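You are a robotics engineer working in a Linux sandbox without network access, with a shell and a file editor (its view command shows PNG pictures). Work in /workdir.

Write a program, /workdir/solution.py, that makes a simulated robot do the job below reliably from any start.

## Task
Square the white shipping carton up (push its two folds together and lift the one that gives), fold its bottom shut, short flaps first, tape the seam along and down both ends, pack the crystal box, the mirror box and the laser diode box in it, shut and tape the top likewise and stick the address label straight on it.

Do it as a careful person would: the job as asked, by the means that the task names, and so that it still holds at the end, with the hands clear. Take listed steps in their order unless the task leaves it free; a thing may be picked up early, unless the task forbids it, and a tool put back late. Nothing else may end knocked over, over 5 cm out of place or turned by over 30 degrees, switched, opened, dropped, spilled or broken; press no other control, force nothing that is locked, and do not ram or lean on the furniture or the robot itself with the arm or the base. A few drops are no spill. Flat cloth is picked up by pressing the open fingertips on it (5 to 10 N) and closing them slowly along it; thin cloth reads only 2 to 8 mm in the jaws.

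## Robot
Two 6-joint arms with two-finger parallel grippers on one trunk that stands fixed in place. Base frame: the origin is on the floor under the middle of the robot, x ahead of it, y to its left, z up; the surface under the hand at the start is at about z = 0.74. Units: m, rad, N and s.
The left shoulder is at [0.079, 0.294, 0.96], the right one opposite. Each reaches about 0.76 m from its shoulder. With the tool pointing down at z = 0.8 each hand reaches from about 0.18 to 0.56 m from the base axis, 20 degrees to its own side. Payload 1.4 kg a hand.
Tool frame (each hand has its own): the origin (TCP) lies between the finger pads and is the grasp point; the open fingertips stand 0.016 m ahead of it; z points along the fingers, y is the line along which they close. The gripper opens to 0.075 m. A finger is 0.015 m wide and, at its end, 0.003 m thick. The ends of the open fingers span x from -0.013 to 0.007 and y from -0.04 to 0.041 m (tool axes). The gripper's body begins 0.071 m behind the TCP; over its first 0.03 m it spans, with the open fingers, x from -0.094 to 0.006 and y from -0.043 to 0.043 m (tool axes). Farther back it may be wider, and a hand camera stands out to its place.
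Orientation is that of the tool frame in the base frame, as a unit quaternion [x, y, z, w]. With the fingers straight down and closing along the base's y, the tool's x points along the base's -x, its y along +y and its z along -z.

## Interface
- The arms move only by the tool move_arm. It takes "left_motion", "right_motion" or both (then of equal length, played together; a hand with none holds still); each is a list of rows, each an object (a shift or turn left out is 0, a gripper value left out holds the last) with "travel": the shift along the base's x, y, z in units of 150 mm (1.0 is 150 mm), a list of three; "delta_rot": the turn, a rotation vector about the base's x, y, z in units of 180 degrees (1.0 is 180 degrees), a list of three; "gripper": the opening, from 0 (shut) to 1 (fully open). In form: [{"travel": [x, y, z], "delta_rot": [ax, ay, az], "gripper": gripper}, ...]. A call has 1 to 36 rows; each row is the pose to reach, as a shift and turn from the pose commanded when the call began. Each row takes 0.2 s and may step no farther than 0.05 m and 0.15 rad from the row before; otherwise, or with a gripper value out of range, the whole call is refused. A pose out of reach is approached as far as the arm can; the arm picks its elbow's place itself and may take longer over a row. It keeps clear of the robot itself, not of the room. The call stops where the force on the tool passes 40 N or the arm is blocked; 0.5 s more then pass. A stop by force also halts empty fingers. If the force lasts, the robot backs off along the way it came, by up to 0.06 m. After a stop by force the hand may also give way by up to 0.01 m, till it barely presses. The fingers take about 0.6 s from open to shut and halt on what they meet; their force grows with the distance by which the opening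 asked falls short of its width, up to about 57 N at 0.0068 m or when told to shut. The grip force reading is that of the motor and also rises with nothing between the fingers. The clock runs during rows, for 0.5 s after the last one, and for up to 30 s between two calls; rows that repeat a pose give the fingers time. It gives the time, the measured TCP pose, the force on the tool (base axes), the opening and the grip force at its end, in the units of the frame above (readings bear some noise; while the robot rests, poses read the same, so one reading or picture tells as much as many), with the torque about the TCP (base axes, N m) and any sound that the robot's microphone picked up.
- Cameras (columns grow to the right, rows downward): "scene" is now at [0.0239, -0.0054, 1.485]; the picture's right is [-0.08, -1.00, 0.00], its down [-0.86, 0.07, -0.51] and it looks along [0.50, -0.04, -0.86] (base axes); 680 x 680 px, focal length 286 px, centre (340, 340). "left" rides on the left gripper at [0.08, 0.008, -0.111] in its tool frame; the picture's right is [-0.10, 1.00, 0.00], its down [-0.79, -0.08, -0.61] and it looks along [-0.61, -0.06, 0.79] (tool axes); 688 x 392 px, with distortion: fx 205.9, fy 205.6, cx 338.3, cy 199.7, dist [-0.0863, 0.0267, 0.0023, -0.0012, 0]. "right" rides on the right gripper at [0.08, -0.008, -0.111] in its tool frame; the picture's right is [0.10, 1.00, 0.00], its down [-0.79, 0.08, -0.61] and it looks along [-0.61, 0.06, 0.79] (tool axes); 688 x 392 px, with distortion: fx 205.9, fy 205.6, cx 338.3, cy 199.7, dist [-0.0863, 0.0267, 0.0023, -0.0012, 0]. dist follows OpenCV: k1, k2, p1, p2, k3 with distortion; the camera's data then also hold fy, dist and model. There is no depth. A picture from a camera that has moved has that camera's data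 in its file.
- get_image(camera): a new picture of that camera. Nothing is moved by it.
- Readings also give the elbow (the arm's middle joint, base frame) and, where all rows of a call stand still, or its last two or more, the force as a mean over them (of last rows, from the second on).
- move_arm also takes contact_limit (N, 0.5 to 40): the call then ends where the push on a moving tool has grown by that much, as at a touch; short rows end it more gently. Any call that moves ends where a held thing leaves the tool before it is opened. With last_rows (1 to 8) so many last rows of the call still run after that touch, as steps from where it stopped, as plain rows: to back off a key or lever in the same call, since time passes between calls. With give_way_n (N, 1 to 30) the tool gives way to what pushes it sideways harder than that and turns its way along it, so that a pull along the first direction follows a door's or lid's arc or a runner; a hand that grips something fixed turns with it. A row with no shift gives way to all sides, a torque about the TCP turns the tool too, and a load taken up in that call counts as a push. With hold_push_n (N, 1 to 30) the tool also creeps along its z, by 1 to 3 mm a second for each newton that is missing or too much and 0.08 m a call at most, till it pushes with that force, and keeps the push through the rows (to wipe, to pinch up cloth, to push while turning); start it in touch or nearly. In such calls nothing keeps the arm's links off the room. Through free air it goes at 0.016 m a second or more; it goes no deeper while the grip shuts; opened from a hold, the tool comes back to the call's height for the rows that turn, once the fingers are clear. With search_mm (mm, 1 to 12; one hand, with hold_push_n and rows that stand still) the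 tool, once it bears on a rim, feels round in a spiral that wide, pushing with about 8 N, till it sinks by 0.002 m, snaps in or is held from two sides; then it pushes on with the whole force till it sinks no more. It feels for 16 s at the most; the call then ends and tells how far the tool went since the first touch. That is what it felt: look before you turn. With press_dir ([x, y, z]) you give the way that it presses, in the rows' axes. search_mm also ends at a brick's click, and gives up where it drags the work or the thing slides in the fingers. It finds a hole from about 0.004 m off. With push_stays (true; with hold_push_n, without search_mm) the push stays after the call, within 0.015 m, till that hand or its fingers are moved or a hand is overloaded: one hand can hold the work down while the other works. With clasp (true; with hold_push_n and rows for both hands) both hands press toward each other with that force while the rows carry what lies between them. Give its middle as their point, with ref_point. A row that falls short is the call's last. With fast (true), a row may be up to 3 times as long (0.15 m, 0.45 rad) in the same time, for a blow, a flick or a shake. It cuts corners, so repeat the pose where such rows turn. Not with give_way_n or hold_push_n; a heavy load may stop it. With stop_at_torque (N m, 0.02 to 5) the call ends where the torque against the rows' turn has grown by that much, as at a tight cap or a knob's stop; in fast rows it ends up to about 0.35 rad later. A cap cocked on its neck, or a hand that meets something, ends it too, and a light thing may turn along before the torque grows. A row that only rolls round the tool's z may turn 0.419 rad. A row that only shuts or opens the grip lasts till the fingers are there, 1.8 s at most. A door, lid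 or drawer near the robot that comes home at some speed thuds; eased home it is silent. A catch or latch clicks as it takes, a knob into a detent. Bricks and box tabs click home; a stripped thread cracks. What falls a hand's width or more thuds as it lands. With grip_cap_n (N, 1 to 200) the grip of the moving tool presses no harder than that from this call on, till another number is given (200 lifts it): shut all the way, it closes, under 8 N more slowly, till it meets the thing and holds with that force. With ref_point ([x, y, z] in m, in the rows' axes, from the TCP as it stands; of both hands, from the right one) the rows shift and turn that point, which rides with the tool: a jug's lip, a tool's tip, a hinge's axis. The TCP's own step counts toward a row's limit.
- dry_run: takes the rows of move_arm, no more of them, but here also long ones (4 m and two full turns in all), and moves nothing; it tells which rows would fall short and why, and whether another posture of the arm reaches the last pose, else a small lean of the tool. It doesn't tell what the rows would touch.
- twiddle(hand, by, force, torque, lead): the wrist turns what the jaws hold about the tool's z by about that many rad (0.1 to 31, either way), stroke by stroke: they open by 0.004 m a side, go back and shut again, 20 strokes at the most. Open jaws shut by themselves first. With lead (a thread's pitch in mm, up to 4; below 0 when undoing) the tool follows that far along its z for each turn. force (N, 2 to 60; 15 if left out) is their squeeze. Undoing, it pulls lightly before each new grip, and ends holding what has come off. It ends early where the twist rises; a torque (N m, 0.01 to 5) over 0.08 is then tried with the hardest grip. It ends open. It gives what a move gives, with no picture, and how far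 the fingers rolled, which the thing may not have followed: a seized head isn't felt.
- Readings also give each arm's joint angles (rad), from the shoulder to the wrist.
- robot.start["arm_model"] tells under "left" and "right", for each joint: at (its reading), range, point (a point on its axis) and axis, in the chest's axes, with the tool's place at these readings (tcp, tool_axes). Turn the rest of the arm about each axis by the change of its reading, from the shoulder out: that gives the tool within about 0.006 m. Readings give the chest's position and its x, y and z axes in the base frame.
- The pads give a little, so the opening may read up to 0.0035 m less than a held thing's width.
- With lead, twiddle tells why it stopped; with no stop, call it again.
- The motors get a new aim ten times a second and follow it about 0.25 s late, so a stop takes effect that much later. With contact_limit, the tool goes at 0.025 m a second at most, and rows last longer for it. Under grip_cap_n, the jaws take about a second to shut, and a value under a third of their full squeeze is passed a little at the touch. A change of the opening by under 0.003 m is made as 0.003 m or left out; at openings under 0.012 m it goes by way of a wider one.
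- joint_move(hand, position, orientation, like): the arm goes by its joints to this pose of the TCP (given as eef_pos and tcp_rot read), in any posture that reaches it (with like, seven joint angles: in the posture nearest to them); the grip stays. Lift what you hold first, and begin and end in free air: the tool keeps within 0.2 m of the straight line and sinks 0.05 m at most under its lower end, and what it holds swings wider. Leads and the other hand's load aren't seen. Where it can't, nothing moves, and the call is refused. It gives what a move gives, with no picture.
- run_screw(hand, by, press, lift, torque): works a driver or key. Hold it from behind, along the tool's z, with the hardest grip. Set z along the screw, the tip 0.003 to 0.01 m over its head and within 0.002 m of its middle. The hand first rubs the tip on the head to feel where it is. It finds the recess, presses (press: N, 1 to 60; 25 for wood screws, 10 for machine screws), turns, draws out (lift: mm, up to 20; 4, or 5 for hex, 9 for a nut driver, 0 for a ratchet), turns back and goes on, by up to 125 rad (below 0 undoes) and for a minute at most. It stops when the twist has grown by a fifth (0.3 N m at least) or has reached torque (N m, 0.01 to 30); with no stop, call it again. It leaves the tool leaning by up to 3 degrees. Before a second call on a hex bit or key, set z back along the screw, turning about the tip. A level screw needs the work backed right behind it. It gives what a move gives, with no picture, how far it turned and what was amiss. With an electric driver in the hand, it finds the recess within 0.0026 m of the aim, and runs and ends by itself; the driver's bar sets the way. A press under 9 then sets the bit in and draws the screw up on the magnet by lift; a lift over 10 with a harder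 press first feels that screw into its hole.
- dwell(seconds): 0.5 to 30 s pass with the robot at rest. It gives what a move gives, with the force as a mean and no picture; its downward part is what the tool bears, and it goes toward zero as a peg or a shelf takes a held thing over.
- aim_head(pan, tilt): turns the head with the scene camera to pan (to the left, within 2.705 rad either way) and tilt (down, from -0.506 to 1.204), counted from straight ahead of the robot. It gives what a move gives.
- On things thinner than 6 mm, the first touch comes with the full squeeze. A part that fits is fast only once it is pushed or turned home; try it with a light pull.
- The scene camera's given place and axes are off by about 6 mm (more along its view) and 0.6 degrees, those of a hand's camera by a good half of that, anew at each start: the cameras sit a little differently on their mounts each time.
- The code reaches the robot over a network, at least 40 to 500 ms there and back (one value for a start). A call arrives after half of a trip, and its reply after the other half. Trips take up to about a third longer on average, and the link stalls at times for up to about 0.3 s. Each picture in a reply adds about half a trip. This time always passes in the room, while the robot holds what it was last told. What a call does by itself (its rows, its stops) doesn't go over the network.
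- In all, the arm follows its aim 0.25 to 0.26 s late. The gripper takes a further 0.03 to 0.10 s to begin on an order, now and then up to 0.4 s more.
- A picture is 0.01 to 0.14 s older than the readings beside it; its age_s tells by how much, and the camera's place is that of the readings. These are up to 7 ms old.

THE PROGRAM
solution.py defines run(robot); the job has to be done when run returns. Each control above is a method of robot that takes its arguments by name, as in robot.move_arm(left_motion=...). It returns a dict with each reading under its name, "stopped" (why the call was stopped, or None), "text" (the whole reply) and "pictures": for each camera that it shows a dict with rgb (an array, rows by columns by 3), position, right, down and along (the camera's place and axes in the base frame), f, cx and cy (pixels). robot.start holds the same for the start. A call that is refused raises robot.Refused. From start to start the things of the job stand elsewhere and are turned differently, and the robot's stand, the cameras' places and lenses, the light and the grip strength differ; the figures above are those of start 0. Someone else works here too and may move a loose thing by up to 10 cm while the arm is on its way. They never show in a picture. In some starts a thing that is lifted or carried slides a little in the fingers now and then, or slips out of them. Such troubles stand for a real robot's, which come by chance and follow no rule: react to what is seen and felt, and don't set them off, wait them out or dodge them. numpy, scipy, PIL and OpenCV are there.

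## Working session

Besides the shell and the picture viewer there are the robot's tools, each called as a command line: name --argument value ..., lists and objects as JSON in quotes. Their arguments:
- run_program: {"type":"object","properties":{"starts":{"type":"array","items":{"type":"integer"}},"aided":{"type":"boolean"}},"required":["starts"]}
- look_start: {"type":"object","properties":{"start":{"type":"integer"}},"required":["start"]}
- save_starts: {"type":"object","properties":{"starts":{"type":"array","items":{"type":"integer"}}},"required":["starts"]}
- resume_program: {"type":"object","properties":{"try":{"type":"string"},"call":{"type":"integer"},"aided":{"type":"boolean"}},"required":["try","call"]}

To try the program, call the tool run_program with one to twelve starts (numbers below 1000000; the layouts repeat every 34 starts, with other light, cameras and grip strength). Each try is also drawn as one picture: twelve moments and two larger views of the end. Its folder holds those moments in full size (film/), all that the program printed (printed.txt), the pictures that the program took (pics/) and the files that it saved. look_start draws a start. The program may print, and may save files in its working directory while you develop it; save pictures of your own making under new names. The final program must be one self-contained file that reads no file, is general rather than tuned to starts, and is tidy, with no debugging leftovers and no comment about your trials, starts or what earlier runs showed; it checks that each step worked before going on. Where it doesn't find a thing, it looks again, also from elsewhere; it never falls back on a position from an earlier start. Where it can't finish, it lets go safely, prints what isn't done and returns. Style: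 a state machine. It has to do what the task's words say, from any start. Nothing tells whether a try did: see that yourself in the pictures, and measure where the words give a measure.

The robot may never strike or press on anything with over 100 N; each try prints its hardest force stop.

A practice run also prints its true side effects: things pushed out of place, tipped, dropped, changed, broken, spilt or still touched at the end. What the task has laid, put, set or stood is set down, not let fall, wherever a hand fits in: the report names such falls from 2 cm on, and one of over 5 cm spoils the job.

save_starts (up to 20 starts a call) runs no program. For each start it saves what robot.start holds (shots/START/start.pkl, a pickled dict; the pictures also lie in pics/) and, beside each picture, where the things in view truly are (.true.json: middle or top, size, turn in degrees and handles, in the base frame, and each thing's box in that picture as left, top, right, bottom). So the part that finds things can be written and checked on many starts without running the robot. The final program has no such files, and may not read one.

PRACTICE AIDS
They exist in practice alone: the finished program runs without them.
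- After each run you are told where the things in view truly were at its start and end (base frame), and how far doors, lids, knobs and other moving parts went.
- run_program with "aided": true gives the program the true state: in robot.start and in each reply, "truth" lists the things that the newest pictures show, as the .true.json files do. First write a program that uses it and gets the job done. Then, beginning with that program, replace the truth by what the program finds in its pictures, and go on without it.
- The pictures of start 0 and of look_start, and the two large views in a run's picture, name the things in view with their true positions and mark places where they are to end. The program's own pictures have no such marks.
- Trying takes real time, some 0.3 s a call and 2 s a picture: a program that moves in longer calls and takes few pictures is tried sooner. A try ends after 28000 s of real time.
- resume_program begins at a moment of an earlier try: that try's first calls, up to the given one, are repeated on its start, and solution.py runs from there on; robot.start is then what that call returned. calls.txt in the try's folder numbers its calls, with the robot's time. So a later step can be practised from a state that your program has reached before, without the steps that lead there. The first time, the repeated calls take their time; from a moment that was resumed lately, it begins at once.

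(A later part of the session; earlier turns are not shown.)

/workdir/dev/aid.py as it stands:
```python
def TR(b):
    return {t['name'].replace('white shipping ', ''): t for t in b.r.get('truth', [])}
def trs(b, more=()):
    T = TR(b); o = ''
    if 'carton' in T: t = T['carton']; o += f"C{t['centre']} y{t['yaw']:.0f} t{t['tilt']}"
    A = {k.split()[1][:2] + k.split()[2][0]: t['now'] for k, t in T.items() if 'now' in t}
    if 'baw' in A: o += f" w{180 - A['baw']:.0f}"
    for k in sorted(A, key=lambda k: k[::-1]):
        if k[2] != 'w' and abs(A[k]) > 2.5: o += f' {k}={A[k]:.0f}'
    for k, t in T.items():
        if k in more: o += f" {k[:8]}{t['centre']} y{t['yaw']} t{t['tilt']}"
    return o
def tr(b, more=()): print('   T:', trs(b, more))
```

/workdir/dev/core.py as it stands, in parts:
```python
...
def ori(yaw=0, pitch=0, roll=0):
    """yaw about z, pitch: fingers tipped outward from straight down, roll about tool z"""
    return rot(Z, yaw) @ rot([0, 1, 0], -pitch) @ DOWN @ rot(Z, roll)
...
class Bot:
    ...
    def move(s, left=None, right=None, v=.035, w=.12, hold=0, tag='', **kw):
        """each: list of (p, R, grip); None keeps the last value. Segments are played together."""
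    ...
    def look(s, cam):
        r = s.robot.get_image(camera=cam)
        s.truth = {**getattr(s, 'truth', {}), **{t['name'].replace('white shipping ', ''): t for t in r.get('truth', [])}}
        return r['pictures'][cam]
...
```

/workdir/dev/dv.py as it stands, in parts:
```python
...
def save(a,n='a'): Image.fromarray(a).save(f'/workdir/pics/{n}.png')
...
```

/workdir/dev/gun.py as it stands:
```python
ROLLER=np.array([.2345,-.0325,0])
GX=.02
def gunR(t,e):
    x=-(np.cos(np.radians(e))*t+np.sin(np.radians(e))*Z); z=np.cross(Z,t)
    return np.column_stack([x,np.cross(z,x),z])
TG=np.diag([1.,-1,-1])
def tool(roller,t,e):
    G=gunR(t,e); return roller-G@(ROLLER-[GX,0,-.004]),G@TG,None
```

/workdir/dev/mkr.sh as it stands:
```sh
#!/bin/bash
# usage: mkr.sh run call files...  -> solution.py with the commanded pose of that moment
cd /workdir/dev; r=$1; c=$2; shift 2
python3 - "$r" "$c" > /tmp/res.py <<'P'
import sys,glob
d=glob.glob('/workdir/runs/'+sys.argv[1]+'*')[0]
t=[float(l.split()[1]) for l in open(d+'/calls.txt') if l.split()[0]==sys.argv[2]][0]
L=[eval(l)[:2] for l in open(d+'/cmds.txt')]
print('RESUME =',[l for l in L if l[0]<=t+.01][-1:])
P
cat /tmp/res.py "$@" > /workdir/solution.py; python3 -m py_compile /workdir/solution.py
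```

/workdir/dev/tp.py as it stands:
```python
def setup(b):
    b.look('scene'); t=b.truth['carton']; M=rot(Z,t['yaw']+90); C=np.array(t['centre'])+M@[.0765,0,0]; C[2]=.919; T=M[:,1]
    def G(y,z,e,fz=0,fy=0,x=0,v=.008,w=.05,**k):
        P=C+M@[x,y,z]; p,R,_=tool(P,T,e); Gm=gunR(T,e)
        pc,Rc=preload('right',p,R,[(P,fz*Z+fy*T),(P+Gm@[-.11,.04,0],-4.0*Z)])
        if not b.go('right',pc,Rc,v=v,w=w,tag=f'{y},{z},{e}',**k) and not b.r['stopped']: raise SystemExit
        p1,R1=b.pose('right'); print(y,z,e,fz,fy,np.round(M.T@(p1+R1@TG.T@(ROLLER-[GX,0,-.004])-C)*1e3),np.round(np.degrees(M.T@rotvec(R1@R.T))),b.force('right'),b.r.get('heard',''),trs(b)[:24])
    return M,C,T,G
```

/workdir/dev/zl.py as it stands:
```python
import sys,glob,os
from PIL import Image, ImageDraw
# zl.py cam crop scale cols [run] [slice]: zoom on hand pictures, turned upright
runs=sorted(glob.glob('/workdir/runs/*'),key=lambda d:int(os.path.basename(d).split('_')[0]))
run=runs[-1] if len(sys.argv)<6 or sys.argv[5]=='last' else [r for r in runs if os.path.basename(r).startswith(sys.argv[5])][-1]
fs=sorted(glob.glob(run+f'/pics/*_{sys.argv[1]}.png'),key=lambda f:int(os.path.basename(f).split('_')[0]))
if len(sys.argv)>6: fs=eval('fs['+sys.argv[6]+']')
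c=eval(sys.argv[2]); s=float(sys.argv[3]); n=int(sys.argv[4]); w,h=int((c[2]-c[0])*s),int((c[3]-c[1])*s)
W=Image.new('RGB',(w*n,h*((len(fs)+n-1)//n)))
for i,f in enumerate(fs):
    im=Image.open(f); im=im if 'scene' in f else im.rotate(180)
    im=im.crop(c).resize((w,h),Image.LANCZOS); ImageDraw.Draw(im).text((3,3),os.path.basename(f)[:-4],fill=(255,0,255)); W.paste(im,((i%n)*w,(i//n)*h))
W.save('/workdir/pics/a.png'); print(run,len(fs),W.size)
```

resume_program --try "043_start20" --call 190 --aided true

```text
start 20: the program ran to its end; ended at 474 s after 32 calls; force stops 0; side effects: pk gun is still touched; picture: runs/045_start20/film.png
truly, at the start (base frame, m): white shipping carton middle [0.41, -0.111, 0.742], turned -88.0 degrees; crystal box middle [0.315, 0.209, 0.757], turned 171.0 degrees; white shipping carton inside top [0.365, -0.113, 0.818], turned -88.0 degrees; mirror box middle [0.371, 0.118, 0.757], turned -10.0 degrees; laser diode box middle [0.462, 0.199, 0.755], turned 42.0 degrees; address label middle [0.578, 0.125, 0.815], turned -105.0 degrees; white shipping carton front bottom flap middle [0.321, -0.114, 0.742], turned to 0.0 degrees (shut 90.0, open 0.0); white shipping carton left bottom flap middle [0.324, -0.079, 0.748], turned to 0.0 degrees (shut 90.0, open 0.0); white shipping carton back bottom flap middle [0.326, -0.264, 0.751], turned to 0.0 degrees (shut 90.0, open 0.0); white shipping carton left wall middle [0.409, -0.076, 0.748], turned to 2.0 degrees (shut 90.0, open 0.0); white shipping carton back wall middle [0.415, -0.261, 0.751], turned to 178.0 degrees (shut 90.0, open 0.0); white shipping carton left top flap middle [0.493, -0.073, 0.748], turned to 0.0 degrees (shut 90.0, open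 0.0); white shipping carton front top flap middle [0.498, -0.108, 0.742], turned to 0.0 degrees (shut 90.0, open 0.0); white shipping carton back top flap middle [0.503, -0.258, 0.751], turned to 0.0 degrees (shut 90.0, open 0.0); label feeder middle [0.604, 0.119, 0.777], turned -105.0 degrees
truly, at the end (base frame, m): white shipping carton middle [0.372, -0.369, 0.866], turned -81.0 degrees; crystal box middle [0.315, 0.209, 0.757], turned 171.0 degrees; mirror box middle [0.371, 0.118, 0.757], turned -10.0 degrees; laser diode box middle [0.462, 0.199, 0.755], turned 42.0 degrees; address label middle [0.578, 0.125, 0.815], turned -105.0 degrees; label feeder middle [0.604, 0.119, 0.777], turned -105.0 degrees; red tape gun middle [0.419, -0.096, 1.108], turned -99.0 degrees; leaflet middle [0.78, -0.201, 0.873], turned -91.0 degrees; white shipping carton left wall middle [0.431, -0.247, 0.866], turned to 89.9 degrees (shut 90.0, open 0.0); white shipping carton left top flap middle [0.431, -0.247, 0.782], turned to 1.3 degrees (shut 90.0, open 0.0); white shipping carton back bottom flap middle [0.486, -0.351, 0.917], turned to 90.3 degrees (shut 90.0, open 0.0); white shipping carton front bottom flap middle [0.409, -0.363, 0.917], turned to 90.3 degrees (shut 90.0, open 0.0); white shipping carton back wall middle [0.523, -0.346, 0.866], turned to 90.1 degrees (shut 90.0, open 0.0)
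truly, parts that move: white shipping carton front bottom flap turns from 90 (shut) to 0 (open) degrees: 0 at the start, 0 to 90.3 on the way, 90.3 at the end; white shipping carton left bottom flap turns from 90 (shut) to 0 (open) degrees: 0 at the start, 0 to 90 on the way, 90 at the end; white shipping carton back bottom flap turns from 90 (shut) to 0 (open) degrees: 0 at the start, 0 to 90.3 on the way, 90.3 at the end; white shipping carton left wall turns from 90 (shut) to 0 (open) degrees: 2 at the start, 2 to 89.9 on the way, 89.9 at the end; white shipping carton back wall turns from 90 (shut) to 0 (open) degrees: 178 at the start, 90.1 to 178 on the way, 90.1 at the end; white shipping carton left top flap turns from 90 (shut) to 0 (open) degrees: 0 at the start, 0 to 1.3 on the way, 1.3 at the end; white shipping carton front top flap turns from 90 (shut) to 0 (open) degrees: 0 at the start, 0 to 1.5 on the way, 0.1 at the end; white shipping carton back top flap turns from 90 (shut) to 0 (open) degrees: 0 at the start, 0 to 2.4 on the way, 1.4 at the end
0.0 0.06 95 0 0 [ 7.  6. 69.] [ 2. -2.  0.] [-1.4 -1.1 -6.1]  C[0.326, -0.074, 0.866] 
[ 0.43039516 -0.2709963   0.919     ] [-0.05233596  0.99862953  0.        ]
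0.03 0.05 90 0 0 [10. 32. 60.] [ 0. -2.  0.] [ 0.9 -1.2 -2.6]  C[0.354, -0.275, 0.866] 
0.03 0.029 90 5 0 [-5. 29. 26.] [-0.  1.  0.] [ 0.8 -0.3  2.8]  C[0.354, -0.276, 0.866] 
0.05 0.029 75 5 0 [-5. 45. 25.] [-1.  1. -0.] [ 0.3 -2.1  0.6] rip C[0.354, -0.276, 0.866] 
0.08 0.028 60 5 0 [-7. 76. 23.] [-0.  1. -1.] [-2.  -3.5  0. ] rip C[0.354, -0.276, 0.866] 
0.1 0.025 50 5 0 [-6. 98. 20.] [ 0.  1. -1.] [-0.7 -2.4  0.9] rip C[0.354, -0.276, 0.866] 
0.115 0.02 40 4 0 [ -5. 112.  17.] [-0.  1. -1.] [-1.3 -1.6  0.5] rip C[0.354, -0.276, 0.866] 
0.125 0.0 30 1 0 [ -2. 115.  15.] [-3.  0. -1.] [-1.3 -2.   0.1]  C[0.354, -0.276, 0.866] 
0.125 -0.02 25 0 0 [ -0. 111.  12.] [-6.  0. -0.] [-0.1 -0.8  1. ]  C[0.354, -0.276, 0.866] 
0.125 -0.045 20 0 0 [ -0. 109.   8.] [-11.   0.  -0.] [-0.8 -1.8  2.7]  C[0.354, -0.276, 0.866] 
0.135 -0.045 35 0 0 [ -0. 107.  10.] [-12.  -0.  -0.] [1.2 2.5 2.9]  C[0.354, -0.276, 0.866] 
0.14 -0.045 50 0 0 [  6. 106.  12.] [-10.  -2.  -1.] [-0.7 -0.4  5.6] rip C[0.354, -0.276, 0.866] 
0.15 -0.045 65 0 0 [ 31. 167.  17.] [ 4. -8.  1.] [0.6 4.2 5.5] rip C[0.354, -0.233, 0.892] 
0.16 -0.045 80 0 0 [  7. 169. -38.] [ 2. -1.  0.] [ 1.9  2.7 -3. ] snap C[0.372, -0.369, 0.866] 
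0.2 0.05 80 0 0 [  5. 208.  56.] [ 2. -1.  0.] [-1.2 -2.3 -6.2]  C[0.372, -0.369, 0.866]
```

```bash
cd /workdir; python3 dev/zl.py left "(300,0,688,300)" 1 4
```

```text
/workdir/runs/045_start20 8 (1552, 600)
```

View /workdir/pics/a.png

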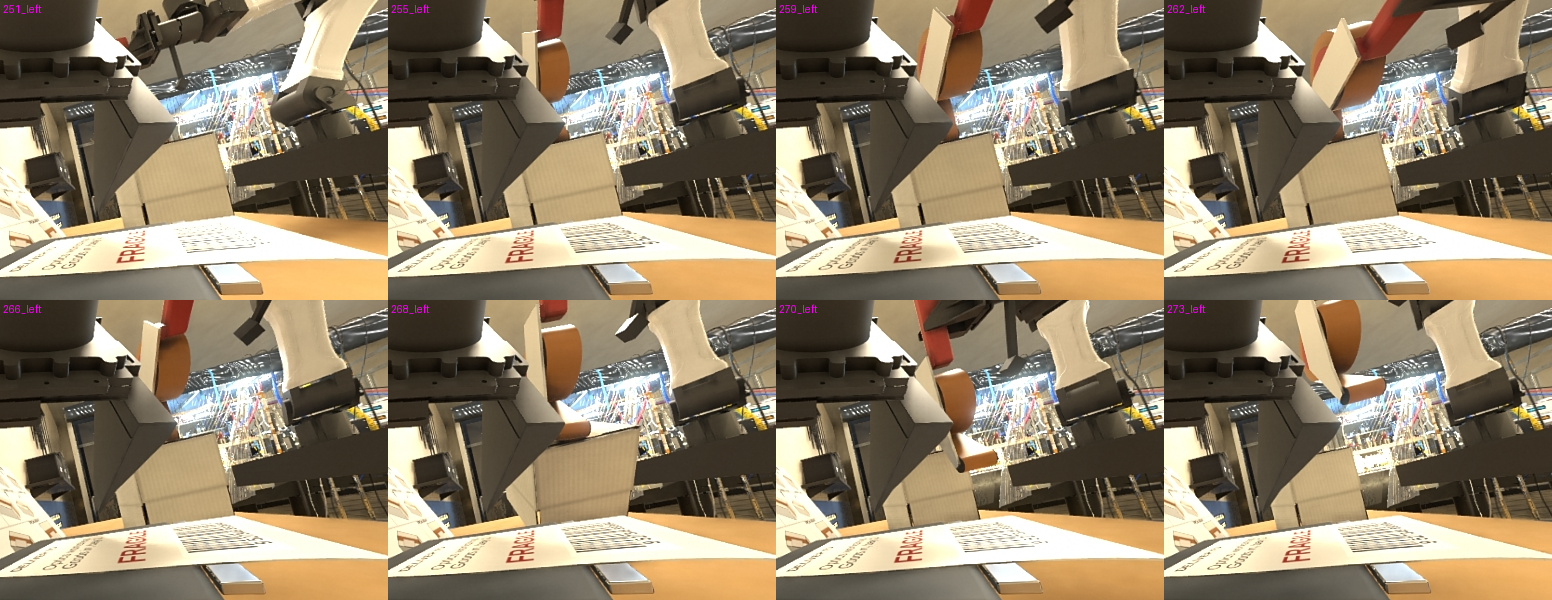

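```bash
cd /workdir; python3 dev/zl.py scene "(380,220,560,400)" 4 2 last -2:
```

```text
/workdir/runs/045_start20 2 (1440, 720)
```

View /workdir/pics/a.png

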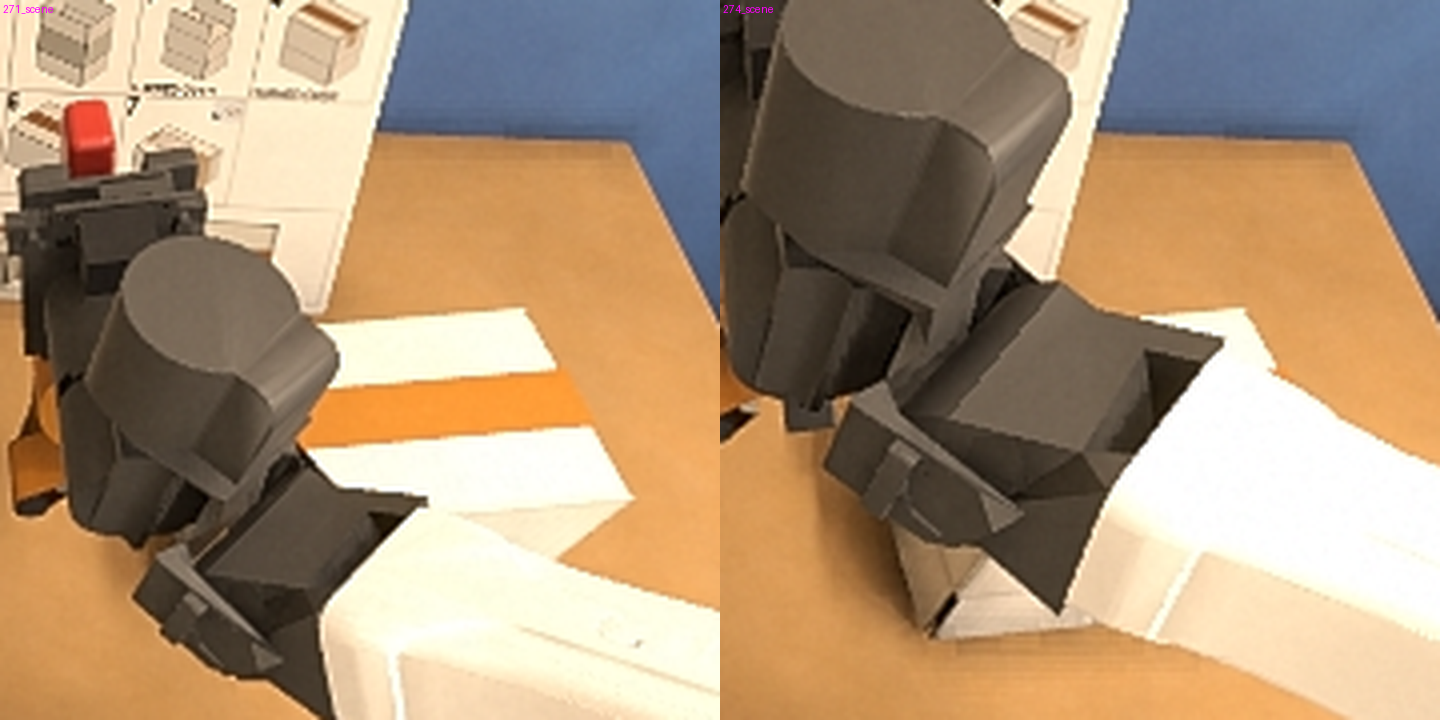

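```bash
cd /workdir; tail -1 runs/045*/calls.txt; cat > dev/e18.py <<'E'
def run(robot):
    b=Bot(robot); b.verbose=False
    b.move(left=[([.55,.1,.98],ori(-75,50))])
    b.move(right=[([.45,-.35,1.25],ori(0,85)),([.45,-.55,1.2],ori(0,70))]); b.look('scene')
    b.move(left=[([.36,-.13,1.0],ori(-70,30))]); b.look('left')
    b.move(left=[([.33,-.15,.93],ori(-50,45))]); b.look('left')
    b.move(right=[([.40,-.68,1.12],ori(20,30)),([.40,-.66,1.03],ori(55,15))]); b.look('right')
    b.move(right=[([.36,-.6,1.0],ori(45,15))]); b.look('right')
E
dev/mkr.sh 045 222 core.py aid.py gun.py tp.py e18.py
```

```text
222 473.8 s get_image
```

resume_program --try "045_start20" --call 222 --aided true

```text
start 20: the program ran to its end; ended at 489 s after 11 calls; force stops 0; side effects: pk gun is still touched; picture: runs/046_start20/film.png
truly, at the start (base frame, m): white shipping carton middle [0.41, -0.111, 0.742], turned -88.0 degrees; crystal box middle [0.315, 0.209, 0.757], turned 171.0 degrees; white shipping carton inside top [0.365, -0.113, 0.818], turned -88.0 degrees; mirror box middle [0.371, 0.118, 0.757], turned -10.0 degrees; laser diode box middle [0.462, 0.199, 0.755], turned 42.0 degrees; address label middle [0.578, 0.125, 0.815], turned -105.0 degrees; white shipping carton front bottom flap middle [0.321, -0.114, 0.742], turned to 0.0 degrees (shut 90.0, open 0.0); white shipping carton left bottom flap middle [0.324, -0.079, 0.748], turned to 0.0 degrees (shut 90.0, open 0.0); white shipping carton back bottom flap middle [0.326, -0.264, 0.751], turned to 0.0 degrees (shut 90.0, open 0.0); white shipping carton left wall middle [0.409, -0.076, 0.748], turned to 2.0 degrees (shut 90.0, open 0.0); white shipping carton back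 wall middle [0.415, -0.261, 0.751], turned to 178.0 degrees (shut 90.0, open 0.0); white shipping carton left top flap middle [0.493, -0.073, 0.748], turned to 0.0 degrees (shut 90.0, open 0.0); white shipping carton front top flap middle [0.498, -0.108, 0.742], turned to 0.0 degrees (shut 90.0, open 0.0); white shipping carton back top flap middle [0.503, -0.258, 0.751], turned to 0.0 degrees (shut 90.0, open 0.0); label feeder middle [0.604, 0.119, 0.777], turned -105.0 degrees
truly, at the end (base frame, m): white shipping carton middle [0.372, -0.369, 0.866], turned -81.0 degrees; crystal box middle [0.315, 0.209, 0.757], turned 171.0 degrees; white shipping carton inside top [0.447, -0.357, 0.911], turned -81.0 degrees; laser diode box middle [0.462, 0.199, 0.755], turned 42.0 degrees; address label middle [0.578, 0.125, 0.815], turned -105.0 degrees; red tape gun middle [0.371, -0.614, 1.065], turned -172.0 degrees; white shipping carton left wall middle [0.431, -0.247, 0.866], turned to 89.9 degrees (shut 90.0, open 0.0); white shipping carton left bottom flap middle [0.436, -0.284, 0.913], turned to 90.0 degrees (shut 90.0, open 0.0); white shipping carton left top flap middle [0.431, -0.247, 0.782], turned to 1.3 degrees (shut 90.0, open 0.0); white shipping carton front bottom flap middle [0.409, -0.363, 0.917], turned to 90.3 degrees (shut 90.0, open 0.0); white shipping carton back bottom flap middle [0.486, -0.351, 0.917], turned to 90.3 degrees (shut 90.0, open 0.0); white shipping carton front top flap middle [0.372, -0.369, 0.778], turned to 0.1 degrees (shut 90.0, open 0.0); white shipping carton right bottom flap middle [0.459, -0.43, 0.913], turned to 90.0 degrees (shut 90.0, open 0.0); white shipping carton back wall middle [0.523, -0.346, 0.866],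 turned to 90.1 degrees (shut 90.0, open 0.0); white shipping carton right wall middle [0.465, -0.468, 0.866], turned to 89.9 degrees (shut 90.0, open 0.0); label feeder middle [0.604, 0.119, 0.777], turned -105.0 degrees
truly, parts that move: white shipping carton front bottom flap turns from 90 (shut) to 0 (open) degrees: 0 at the start, 0 to 90.3 on the way, 90.3 at the end; white shipping carton left bottom flap turns from 90 (shut) to 0 (open) degrees: 0 at the start, 0 to 90 on the way, 90 at the end; white shipping carton back bottom flap turns from 90 (shut) to 0 (open) degrees: 0 at the start, 0 to 90.3 on the way, 90.3 at the end; white shipping carton left wall turns from 90 (shut) to 0 (open) degrees: 2 at the start, 2 to 89.9 on the way, 89.9 at the end; white shipping carton back wall turns from 90 (shut) to 0 (open) degrees: 178 at the start, 90.1 to 178 on the way, 90.1 at the end; white shipping carton left top flap turns from 90 (shut) to 0 (open) degrees: 0 at the start, 0 to 1.3 on the way, 1.3 at the end; white shipping carton front top flap turns from 90 (shut) to 0 (open) degrees: 0 at the start, 0 to 1.5 on the way, 0.1 at the end; white shipping carton back top flap turns from 90 (shut) to 0 (open) degrees: 0 at the start, 0 to 1.4 on the way, 1.4 at the end
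!! reach  right 2 13 [ 0.429 -0.606  1.166] None
!! 486.6  ["right hand out of reach, approached as far as the arm can: row 3 (row 3: the arm can't take that pose from this posture; short by 0.017 m and 0.087 rad)"]
!! reach  right 0 9 [ 0.424 -0.591  1.137] None
!! 488.4  ['right hand out of reach, approached as far as the arm can: row 2 (row 2: joint 4 at its end (1 is at the shoulder); short by 0.018 m and 0.105 rad)']
```

```bash
cd /workdir; python3 dev/sheet.py last scene,left,right 5 3 "(400,250,580,390)" 2.8
```

```text
/workdir/runs/046_start20 5 (1509, 784)
```

View /workdir/pics/a.png

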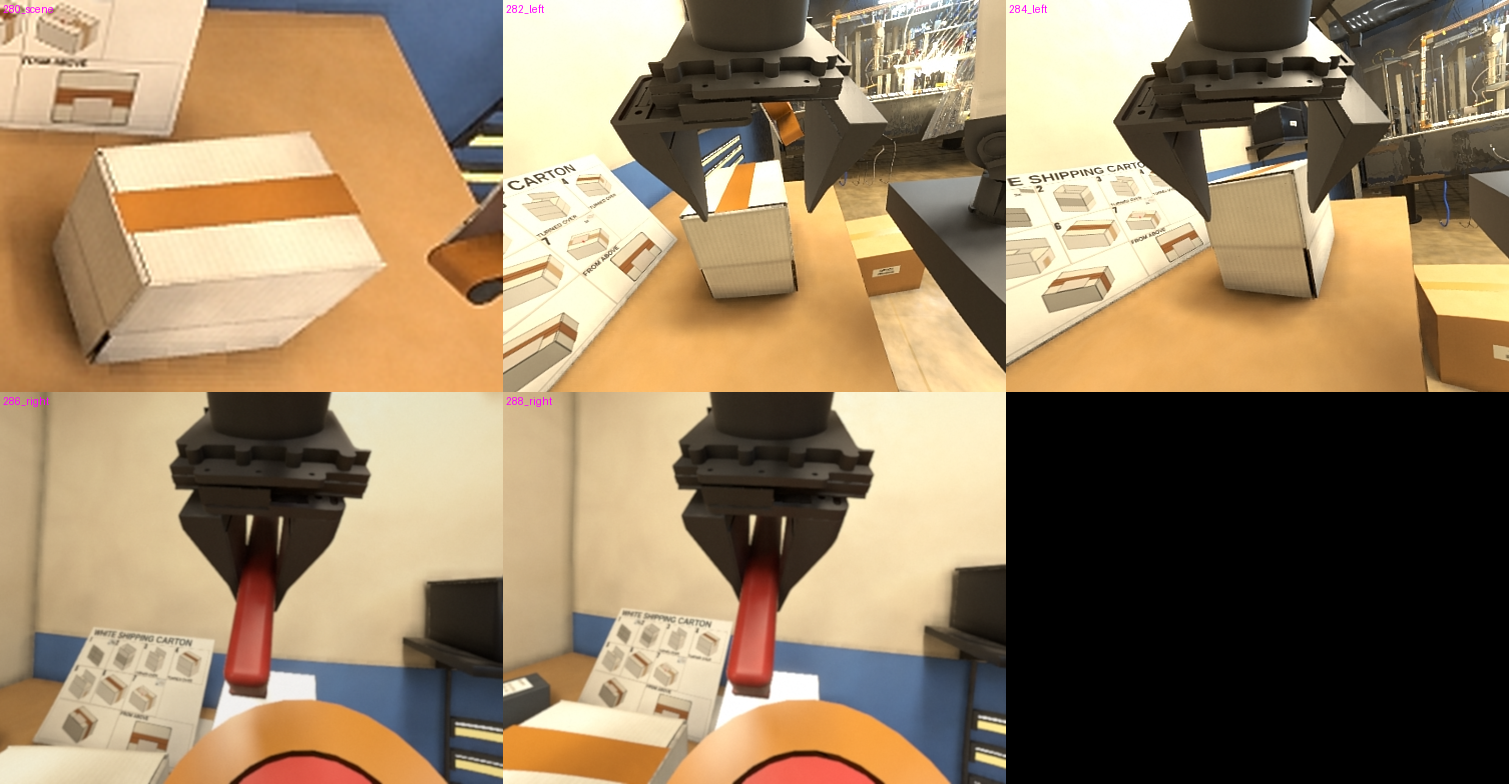

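```bash
cd /workdir; python3 -c "
from PIL import Image
W=Image.new('RGB',(1500,600))
W.paste(Image.open('runs/046_start20/pics/288_right.png').rotate(180).crop((200,310,300,392)).resize((730,600),Image.LANCZOS),(0,0))
W.paste(Image.open('runs/046_start20/pics/282_left.png').rotate(180).crop((260,150,400,260)).resize((760,600),Image.LANCZOS),(740,0))
W.save('pics/a.png')"
```

```text
(no output)
```

View /workdir/pics/a.png

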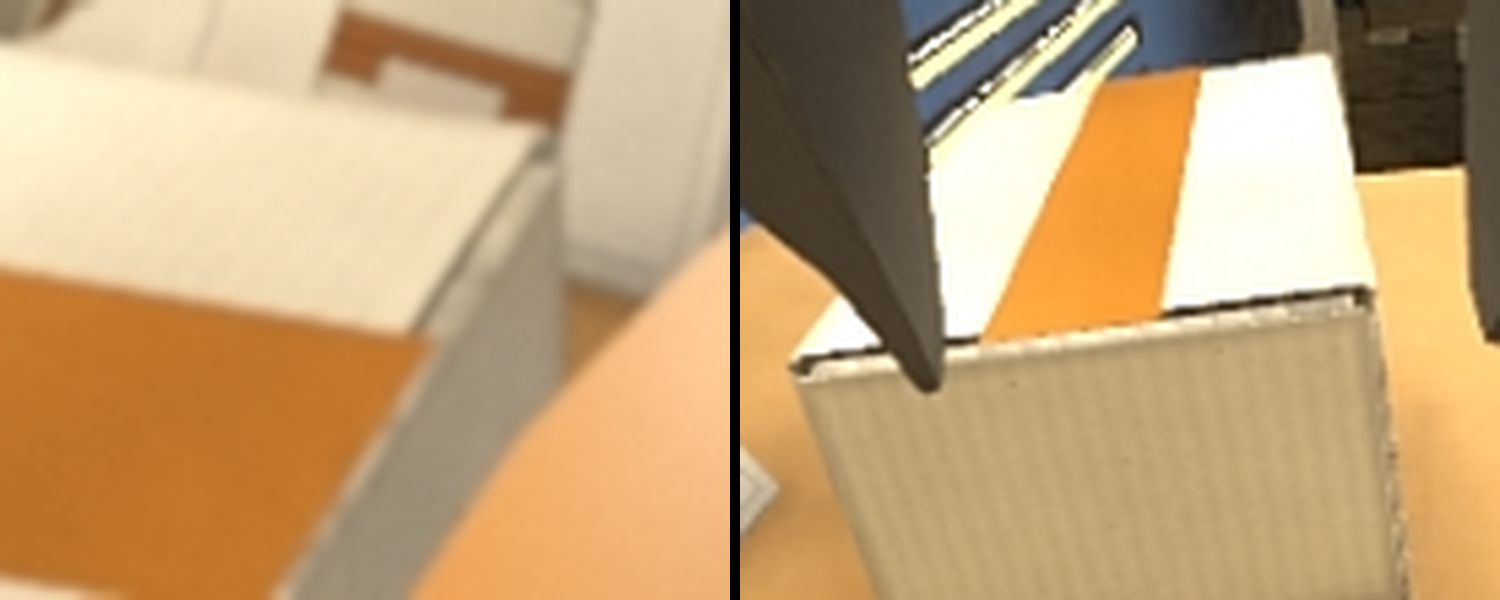

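```bash
cd /workdir; tail -1 runs/046*/calls.txt; sed -i 's/^GX=.02/GX=.006/' dev/gun.py; cat > dev/e19.py <<'E'
def run(robot):
    b=Bot(robot); b.verbose=False
    b.move(right=[([.45,-.58,1.2],ori(5,80))])
    M,C,T,G=setup(b)
    L=lambda y,z:(C+M@[0,y,z],M@ori(-90,70),.075)
    b.move(left=[L(.17,0),L(.17,-.05),L(.128,-.05)],v=.02)
    G(-.18,.05,110,v=.02); G(-.16,-.05,110,v=.02); b.look('left')
    for e,f in ((110,3),(110,5),(110,7),(130,4),(130,7),(150,4),(150,7),(170,7)):
        G(-.125,-.05,e,0,-f); G(-.125,-.04,e,0,-f)
        if b.r.get('heard'): break
    G(-.125,-.02,e,0,-f); G(-.125,0,e,0,-f); G(-.12,.008,e,3,-f*.7); G(-.11,.0125,110,5,-1); G(-.08,.0125,100,5); G(-.08,.06,100); b.look('scene')
    b.move(right=[([.40,-.62,1.03],ori(45,25))]); b.look('right')
E
dev/mkr.sh 046 233 core.py aid.py gun.py tp.py e19.py
```

```text
233 488.7 s get_image
```

resume_program --try "046_start20" --call 233 --aided true

```text
start 20: the program ran to its end; ended at 548 s after 31 calls; force stops 0; side effects: pk carton left is still touched; pk gun is still touched; picture: runs/047_start20/film.png
truly, at the start (base frame, m): white shipping carton middle [0.41, -0.111, 0.742], turned -88.0 degrees; crystal box middle [0.315, 0.209, 0.757], turned 171.0 degrees; white shipping carton inside top [0.365, -0.113, 0.818], turned -88.0 degrees; mirror box middle [0.371, 0.118, 0.757], turned -10.0 degrees; laser diode box middle [0.462, 0.199, 0.755], turned 42.0 degrees; address label middle [0.578, 0.125, 0.815], turned -105.0 degrees; white shipping carton front bottom flap middle [0.321, -0.114, 0.742], turned to 0.0 degrees (shut 90.0, open 0.0); white shipping carton left bottom flap middle [0.324, -0.079, 0.748], turned to 0.0 degrees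 (shut 90.0, open 0.0); white shipping carton back bottom flap middle [0.326, -0.264, 0.751], turned to 0.0 degrees (shut 90.0, open 0.0); white shipping carton left wall middle [0.409, -0.076, 0.748], turned to 2.0 degrees (shut 90.0, open 0.0); white shipping carton back wall middle [0.415, -0.261, 0.751], turned to 178.0 degrees (shut 90.0, open 0.0); white shipping carton left top flap middle [0.493, -0.073, 0.748], turned to 0.0 degrees (shut 90.0, open 0.0); white shipping carton front top flap middle [0.498, -0.108, 0.742], turned to 0.0 degrees (shut 90.0, open 0.0); white shipping carton back top flap middle [0.503, -0.258, 0.751], turned to 0.0 degrees (shut 90.0, open 0.0); label feeder middle [0.604, 0.119, 0.777], turned -105.0 degrees
truly, at the end (base frame, m): white shipping carton middle [0.373, -0.372, 0.866], turned -80.0 degrees; crystal box middle [0.315, 0.209, 0.757], turned 171.0 degrees; white shipping carton inside top [0.449, -0.359, 0.911], turned -80.0 degrees; mirror box middle [0.371, 0.118, 0.757], turned -10.0 degrees; laser diode box middle [0.462, 0.199, 0.755], turned 42.0 degrees; address label middle [0.578, 0.125, 0.815], turned -105.0 degrees; white shipping carton left wall middle [0.43, -0.248, 0.866], turned to 89.9 degrees (shut 90.0, open 0.0); white shipping carton left top flap middle [0.43, -0.249, 0.782], turned to 1.2 degrees (shut 90.0, open 0.0); white shipping carton left bottom flap middle [0.436, -0.286, 0.913], turned to 89.8 degrees (shut 90.0, open 0.0); red tape gun middle [0.395, -0.608, 1.054], turned -149.0 degrees; white shipping carton back wall middle [0.525, -0.345, 0.866], turned to 90.1 degrees (shut 90.0, open 0.0); white shipping carton back bottom flap middle [0.487, -0.352, 0.917], turned to 90.1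 degrees (shut 90.0, open 0.0); white shipping carton front bottom flap middle [0.411, -0.365, 0.917], turned to 90.1 degrees (shut 90.0, open 0.0); white shipping carton back top flap middle [0.524, -0.345, 0.778], turned to 1.0 degrees (shut 90.0, open 0.0); white shipping carton front top flap middle [0.373, -0.372, 0.778], turned to 0.2 degrees (shut 90.0, open 0.0); leaflet middle [0.78, -0.201, 0.873], turned -91.0 degrees
truly, parts that move: white shipping carton front bottom flap turns from 90 (shut) to 0 (open) degrees: 0 at the start, 0 to 90.3 on the way, 90.1 at the end; white shipping carton left bottom flap turns from 90 (shut) to 0 (open) degrees: 0 at the start, 0 to 90 on the way, 89.8 at the end; white shipping carton back bottom flap turns from 90 (shut) to 0 (open) degrees: 0 at the start, 0 to 90.3 on the way, 90.1 at the end; white shipping carton left wall turns from 90 (shut) to 0 (open) degrees: 2 at the start, 2 to 89.9 on the way, 89.9 at the end; white shipping carton back wall turns from 90 (shut) to 0 (open) degrees: 178 at the start, 90.1 to 178 on the way, 90.1 at the end; white shipping carton left top flap turns from 90 (shut) to 0 (open) degrees: 0 at the start, 0 to 1.3 on the way, 1.2 at the end; white shipping carton front top flap turns from 90 (shut) to 0 (open) degrees: 0 at the start, 0 to 0.2 on the way, 0.2 at the end; white shipping carton back top flap turns from 90 (shut) to 0 (open) degrees: 0 at the start, 0 to 1.4 on the way, 1 at the end
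-3.4  3.7 -5.9]  C[0.373, -0.378, 0.866] 
-0.16 -0.05 110 0 0 [   8. -170.  -38.] [-2. -1. -2.] [-0.3 -1.5 -2.5]  C[0.373, -0.379, 0.866] 
-0.125 -0.05 110 0 -3 [   3. -125.  -31.] [-0. -1. -1.] [ 3.4 -8.6 -2. ] rip C[0.371, -0.372, 0.871] 
-0.125 -0.04 110 0 -3 [   2. -123.  -24.] [ 0. -1. -2.] [ 2.9 -8.7 -4.1]  C[0.37, -0.37, 0.874] y-
-0.125 -0.05 110 0 -5 [  -1. -110.  -24.] [ 3. -0. -1.] [ 1.5 -5.5 -2.5]  C[0.368, -0.359, 0.881] 
-0.125 -0.04 110 0 -5 [  -3. -107.  -19.] [ 3.  0. -1.] [ 1.3 -5.5 -3.8]  C[0.367, -0.356, 0.883] 
-0.125 -0.05 110 0 -7 [ -4. -92. -14.] [ 6.  0. -0.] [ 1.6 -7.8 -1.9]  C[0.365, -0.343, 0.89] y
-0.125 -0.04 110 0 -7 [ -5. -91. -11.] [ 7.  0. -0.] [ 2.1 -7.4 -3.6]  C[0.365, -0.343, 0.89] y
-0.125 -0.05 130 0 -4 [  -2. -101.  -20.] [ 5.  1. -0.] [-0.5  0.4 -3.4]  C[0.369, -0.35, 0.887] y
-0.125 -0.04 130 0 -4 [  -3. -100.  -14.] [ 5.  2. -0.] [ 1.8 -4.5 -3.6]  C[0.368, -0.349, 0.889] 
-0.125 -0.05 130 0 -7 [ -6. -93.  -4.] [ 8.  2. -0.] [ 4.1 -9.8 -3. ]  C[0.367, -0.344, 0.893] 
-0.125 -0.04 130 0 -7 [ -7. -91.   2.] [ 9.  2. -0.] [ 1.6 -5.5 -3.6]  C[0.367, -0.344, 0.893] 
-0.125 -0.05 150 0 -4 [  -5. -105.  -16.] [5. 2. 1.] [-1.7  2.2 -2.8]  C[0.37, -0.354, 0.887] y
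-0.125 -0.04 150 0 -4 [  -5. -105.  -10.] [5. 2. 1.] [ 2.4 -4.6 -6.3]  C[0.37, -0.355, 0.886] y
-0.125 -0.05 150 0 -7 [-15. -92.   6.] [10.  4.  3.] [-1.7 -0.8 -0.8]  C[0.361, -0.346, 0.893] 
-0.125 -0.04 150 0 -7 [-15. -92.  10.] [11.  4.  3.] [ 0.6 -4.1 -3.7]  C[0.362, -0.346, 0.894] 
-0.125 -0.05 170 0 -7 [ -20. -101.  -15.] [4. 3. 5.] [-1.2  0.2 -2.1]  C[0.361, -0.351, 0.888] 
-0.125 -0.04 170 0 -7 [ -20. -101.  -13.] [4. 3. 5.] [ 2.8 -7.1 -5.2]  C[0.361, -0.351, 0.888] 
-0.125 -0.02 170 0 -7 [ -22. -100.    3.] [3. 3. 6.] [-2.2  0.7 -1.6]  C[0.36, -0.354, 0.888] y
-0.125 0 170 0 -7 [-27. -97.  21.] [3. 3. 7.] [-0.4 -1.6 -5.2]  C[0.36, -0.355, 0.889] y
-0.12 0.008 170 3 -4.8999999999999995 [ -12. -107.  -15.] [-7.  1.  3.] [ 3.4 -5.7 -4.2]  C[0.363, -0.358, 0.885] 
-0.11 0.0125 110 5 -1 [  -1. -122.   -2.] [-2.  1. -2.] [ 0.8 -2.3 -4.6]  C[0.37, -0.369, 0.87] y-
-0.08 0.0125 100 5 0 [   2. -123.    4.] [-6.  0. -4.] [ 2.  -4.  -3.3]  C[0.371, -0.369, 0.872] 
-0.08 0.06 100 0 0 [ 14. -96.  73.] [-3. -2. -2.] [-1.2  0.2 -6.8] snap C[0.373, -0.371, 0.866] 
!! reach  right 6 12 [ 0.431 -0.572  1.114] None
!! 547.8  ['right hand out of reach, approached as far as the arm can: row 7 (row 7: joint 4 at its end (1 is at the shoulder); short by 0.01 m and 0.052 rad)']
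```

```bash
cd /workdir; head -3 runs/047*/printed.txt; python3 dev/sheet.py last scene,left,right 4 2 "(400,250,600,390)" 3.4
```

```text
-0.18 0.05 110 0 0 [   9. -188.   63.] [-2. -1. -2.] [-3.4  3.7 -5.9]  C[0.373, -0.378, 0.866] 
-0.16 -0.05 110 0 0 [   8. -170.  -38.] [-2. -1. -2.] [-0.3 -1.5 -2.5]  C[0.373, -0.379, 0.866] 
-0.125 -0.05 110 0 -3 [   3. -125.  -31.] [-0. -1. -1.] [ 3.4 -8.6 -2. ] rip C[0.371, -0.372, 0.871] 
/workdir/runs/047_start20 4 (1360, 952)
```

View /workdir/pics/a.png

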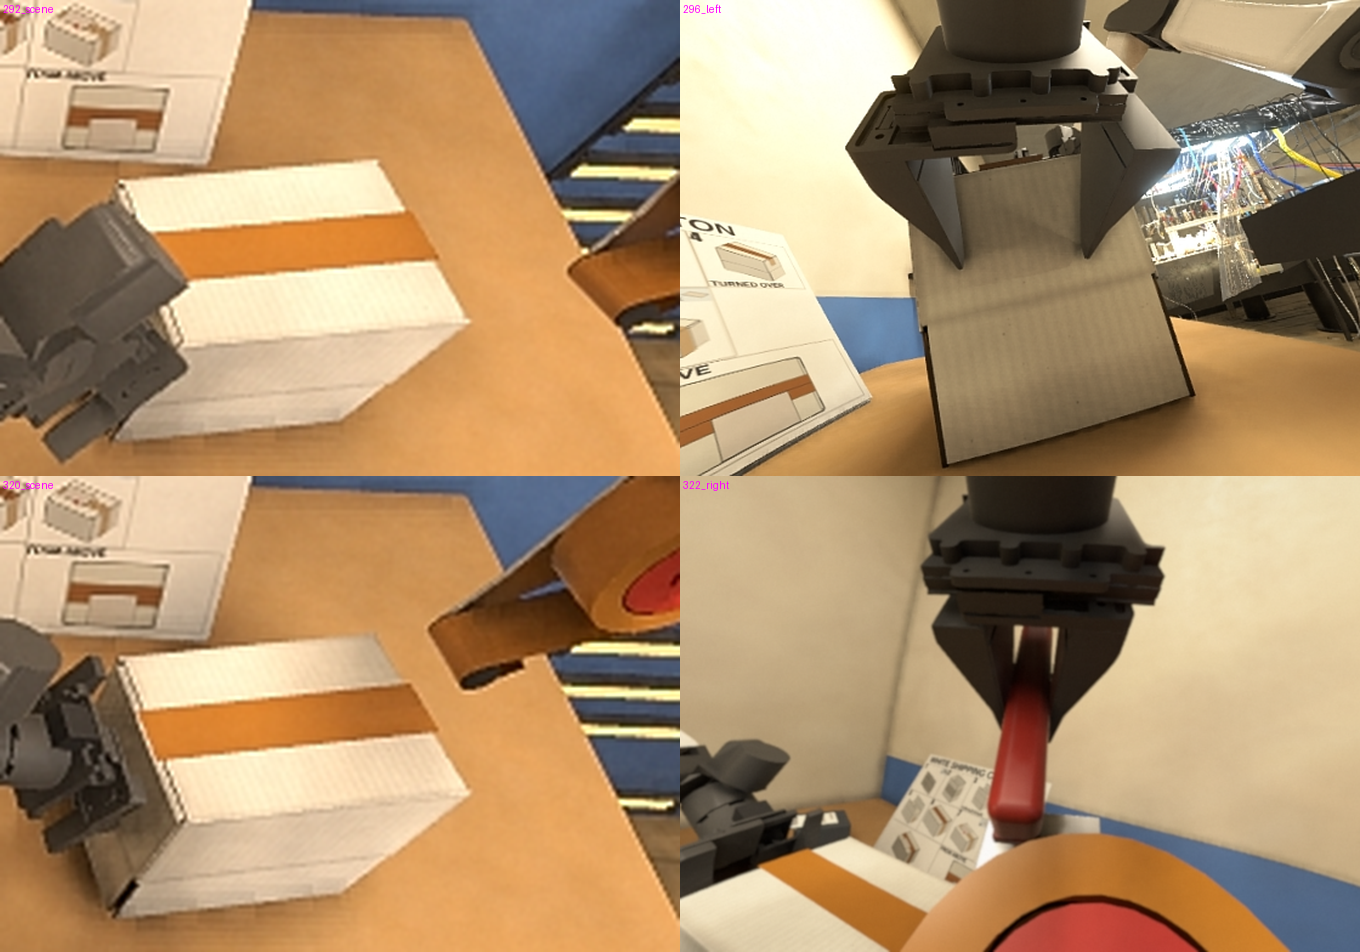

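```bash
cd /workdir; tail -1 runs/047*/calls.txt; cat > dev/e18.py <<'E'
def run(robot):
    b=Bot(robot); b.verbose=False
    b.move(right=[([.36,-.62,1.04],ori(20,35)),([.33,-.62,.97],ori(45,10))]); b.look('right')
    b.move(right=[([.36,-.63,.93],ori(45,15))]); b.look('right')
E
dev/mkr.sh 047 264 core.py aid.py gun.py tp.py e18.py
```

```text
264 548.1 s get_image
```

resume_program --try "047_start20" --call 264 --aided true

```text
start 20: the program ran to its end; ended at 552 s after 4 calls; force stops 0; side effects: pk carton left is still touched; pk gun is still touched; picture: runs/048_start20/film.png
truly, at the start (base frame, m): white shipping carton middle [0.41, -0.111, 0.742], turned -88.0 degrees; crystal box middle [0.315, 0.209, 0.757], turned 171.0 degrees; white shipping carton inside top [0.365, -0.113, 0.818], turned -88.0 degrees; mirror box middle [0.371, 0.118, 0.757], turned -10.0 degrees; laser diode box middle [0.462, 0.199, 0.755], turned 42.0 degrees; address label middle [0.578, 0.125, 0.815], turned -105.0 degrees; white shipping carton front bottom flap middle [0.321, -0.114, 0.742], turned to 0.0 degrees (shut 90.0, open 0.0); white shipping carton left bottom flap middle [0.324, -0.079, 0.748], turned to 0.0 degrees (shut 90.0, open 0.0); white shipping carton back bottom flap middle [0.326, -0.264, 0.751], turned to 0.0 degrees (shut 90.0, open 0.0); white shipping carton left wall middle [0.409, -0.076, 0.748], turned to 2.0 degrees (shut 90.0, open 0.0); white shipping carton back wall middle [0.415, -0.261, 0.751], turned to 178.0 degrees (shut 90.0, open 0.0); white shipping carton left top flap middle [0.493, -0.073, 0.748], turned to 0.0 degrees (shut 90.0, open 0.0); white shipping carton front top flap middle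 [0.498, -0.108, 0.742], turned to 0.0 degrees (shut 90.0, open 0.0); white shipping carton back top flap middle [0.503, -0.258, 0.751], turned to 0.0 degrees (shut 90.0, open 0.0); label feeder middle [0.604, 0.119, 0.777], turned -105.0 degrees
truly, at the end (base frame, m): white shipping carton middle [0.373, -0.372, 0.866], turned -80.0 degrees; crystal box middle [0.315, 0.209, 0.757], turned 171.0 degrees; white shipping carton inside top [0.449, -0.359, 0.911], turned -80.0 degrees; mirror box middle [0.371, 0.118, 0.757], turned -10.0 degrees; laser diode box middle [0.462, 0.199, 0.755], turned 42.0 degrees; address label middle [0.578, 0.125, 0.815], turned -105.0 degrees; white shipping carton left wall middle [0.429, -0.249, 0.866], turned to 89.9 degrees (shut 90.0, open 0.0); white shipping carton left top flap middle [0.43, -0.25, 0.782], turned to 1.2 degrees (shut 90.0, open 0.0); white shipping carton left bottom flap middle [0.436, -0.286, 0.913], turned to 89.8 degrees (shut 90.0, open 0.0); red tape gun middle [0.336, -0.646, 0.997], turned -149.0 degrees; white shipping carton back bottom flap middle [0.487, -0.352, 0.917], turned to 90.1 degrees (shut 90.0, open 0.0); white shipping carton front bottom flap middle [0.411, -0.366, 0.917], turned to 90.1 degrees (shut 90.0, open 0.0); white shipping carton front top flap middle [0.373, -0.372, 0.778], turned to 0.2 degrees (shut 90.0, open 0.0); white shipping carton right bottom flap middle [0.462, -0.432, 0.913], turned to 89.8 degrees (shut 90.0, open 0.0); white shipping carton right wall middle [0.468, -0.469, 0.866], turned to 89.9 degrees (shut 90.0, open 0.0); white shipping carton right top flap middle [0.468, -0.468, 0.782], turned to 1.2 degrees (shut 90.0, open 0.0)
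truly, parts that move: white shipping carton front bottom flap turns from 90 (shut) to 0 (open) degrees: 0 at the start, 0 to 90.3 on the way, 90.1 at the end; white shipping carton left bottom flap turns from 90 (shut) to 0 (open) degrees: 0 at the start, 0 to 90 on the way, 89.8 at the end; white shipping carton back bottom flap turns from 90 (shut) to 0 (open) degrees: 0 at the start, 0 to 90.3 on the way, 90.1 at the end; white shipping carton left wall turns from 90 (shut) to 0 (open) degrees: 2 at the start, 2 to 89.9 on the way, 89.9 at the end; white shipping carton back wall turns from 90 (shut) to 0 (open) degrees: 178 at the start, 90.1 to 178 on the way, 90.1 at the end; white shipping carton left top flap turns from 90 (shut) to 0 (open) degrees: 0 at the start, 0 to 1.3 on the way, 1.2 at the end; white shipping carton front top flap turns from 90 (shut) to 0 (open) degrees: 0 at the start, 0 to 0.2 on the way, 0.2 at the end; white shipping carton back top flap turns from 90 (shut) to 0 (open) degrees: 0 at the start, 0 to 0 on the way, 0 at the end
!! reach  right 1 10 [ 0.396 -0.594  1.082] [-0.91436628  0.6220202   0.67102305  1.58020074  0.77539495 -1.22946298]
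!! 549.6  ['right hand out of reach, approached as far as the arm can: row 3 (row 3: joint 4 at its end (1 is at the shoulder); short by 0.029 m and 0.105 rad)']
!! reach  right 0 6 [ 0.391 -0.597  1.055] [-0.90289056  0.6337182   0.7343016   1.58037362  0.70964965 -1.33491684]
!! 551.3  ['right hand out of reach, approached as far as the arm can: row 2 (row 2: joint 4 at its end (1 is at the shoulder); short by 0.016 m and 0.07 rad)']
```

```bash
cd /workdir; python3 dev/zl.py right "(100,150,400,392)" 2.4 2
```

```text
/workdir/runs/048_start20 3 (1440, 1160)
```

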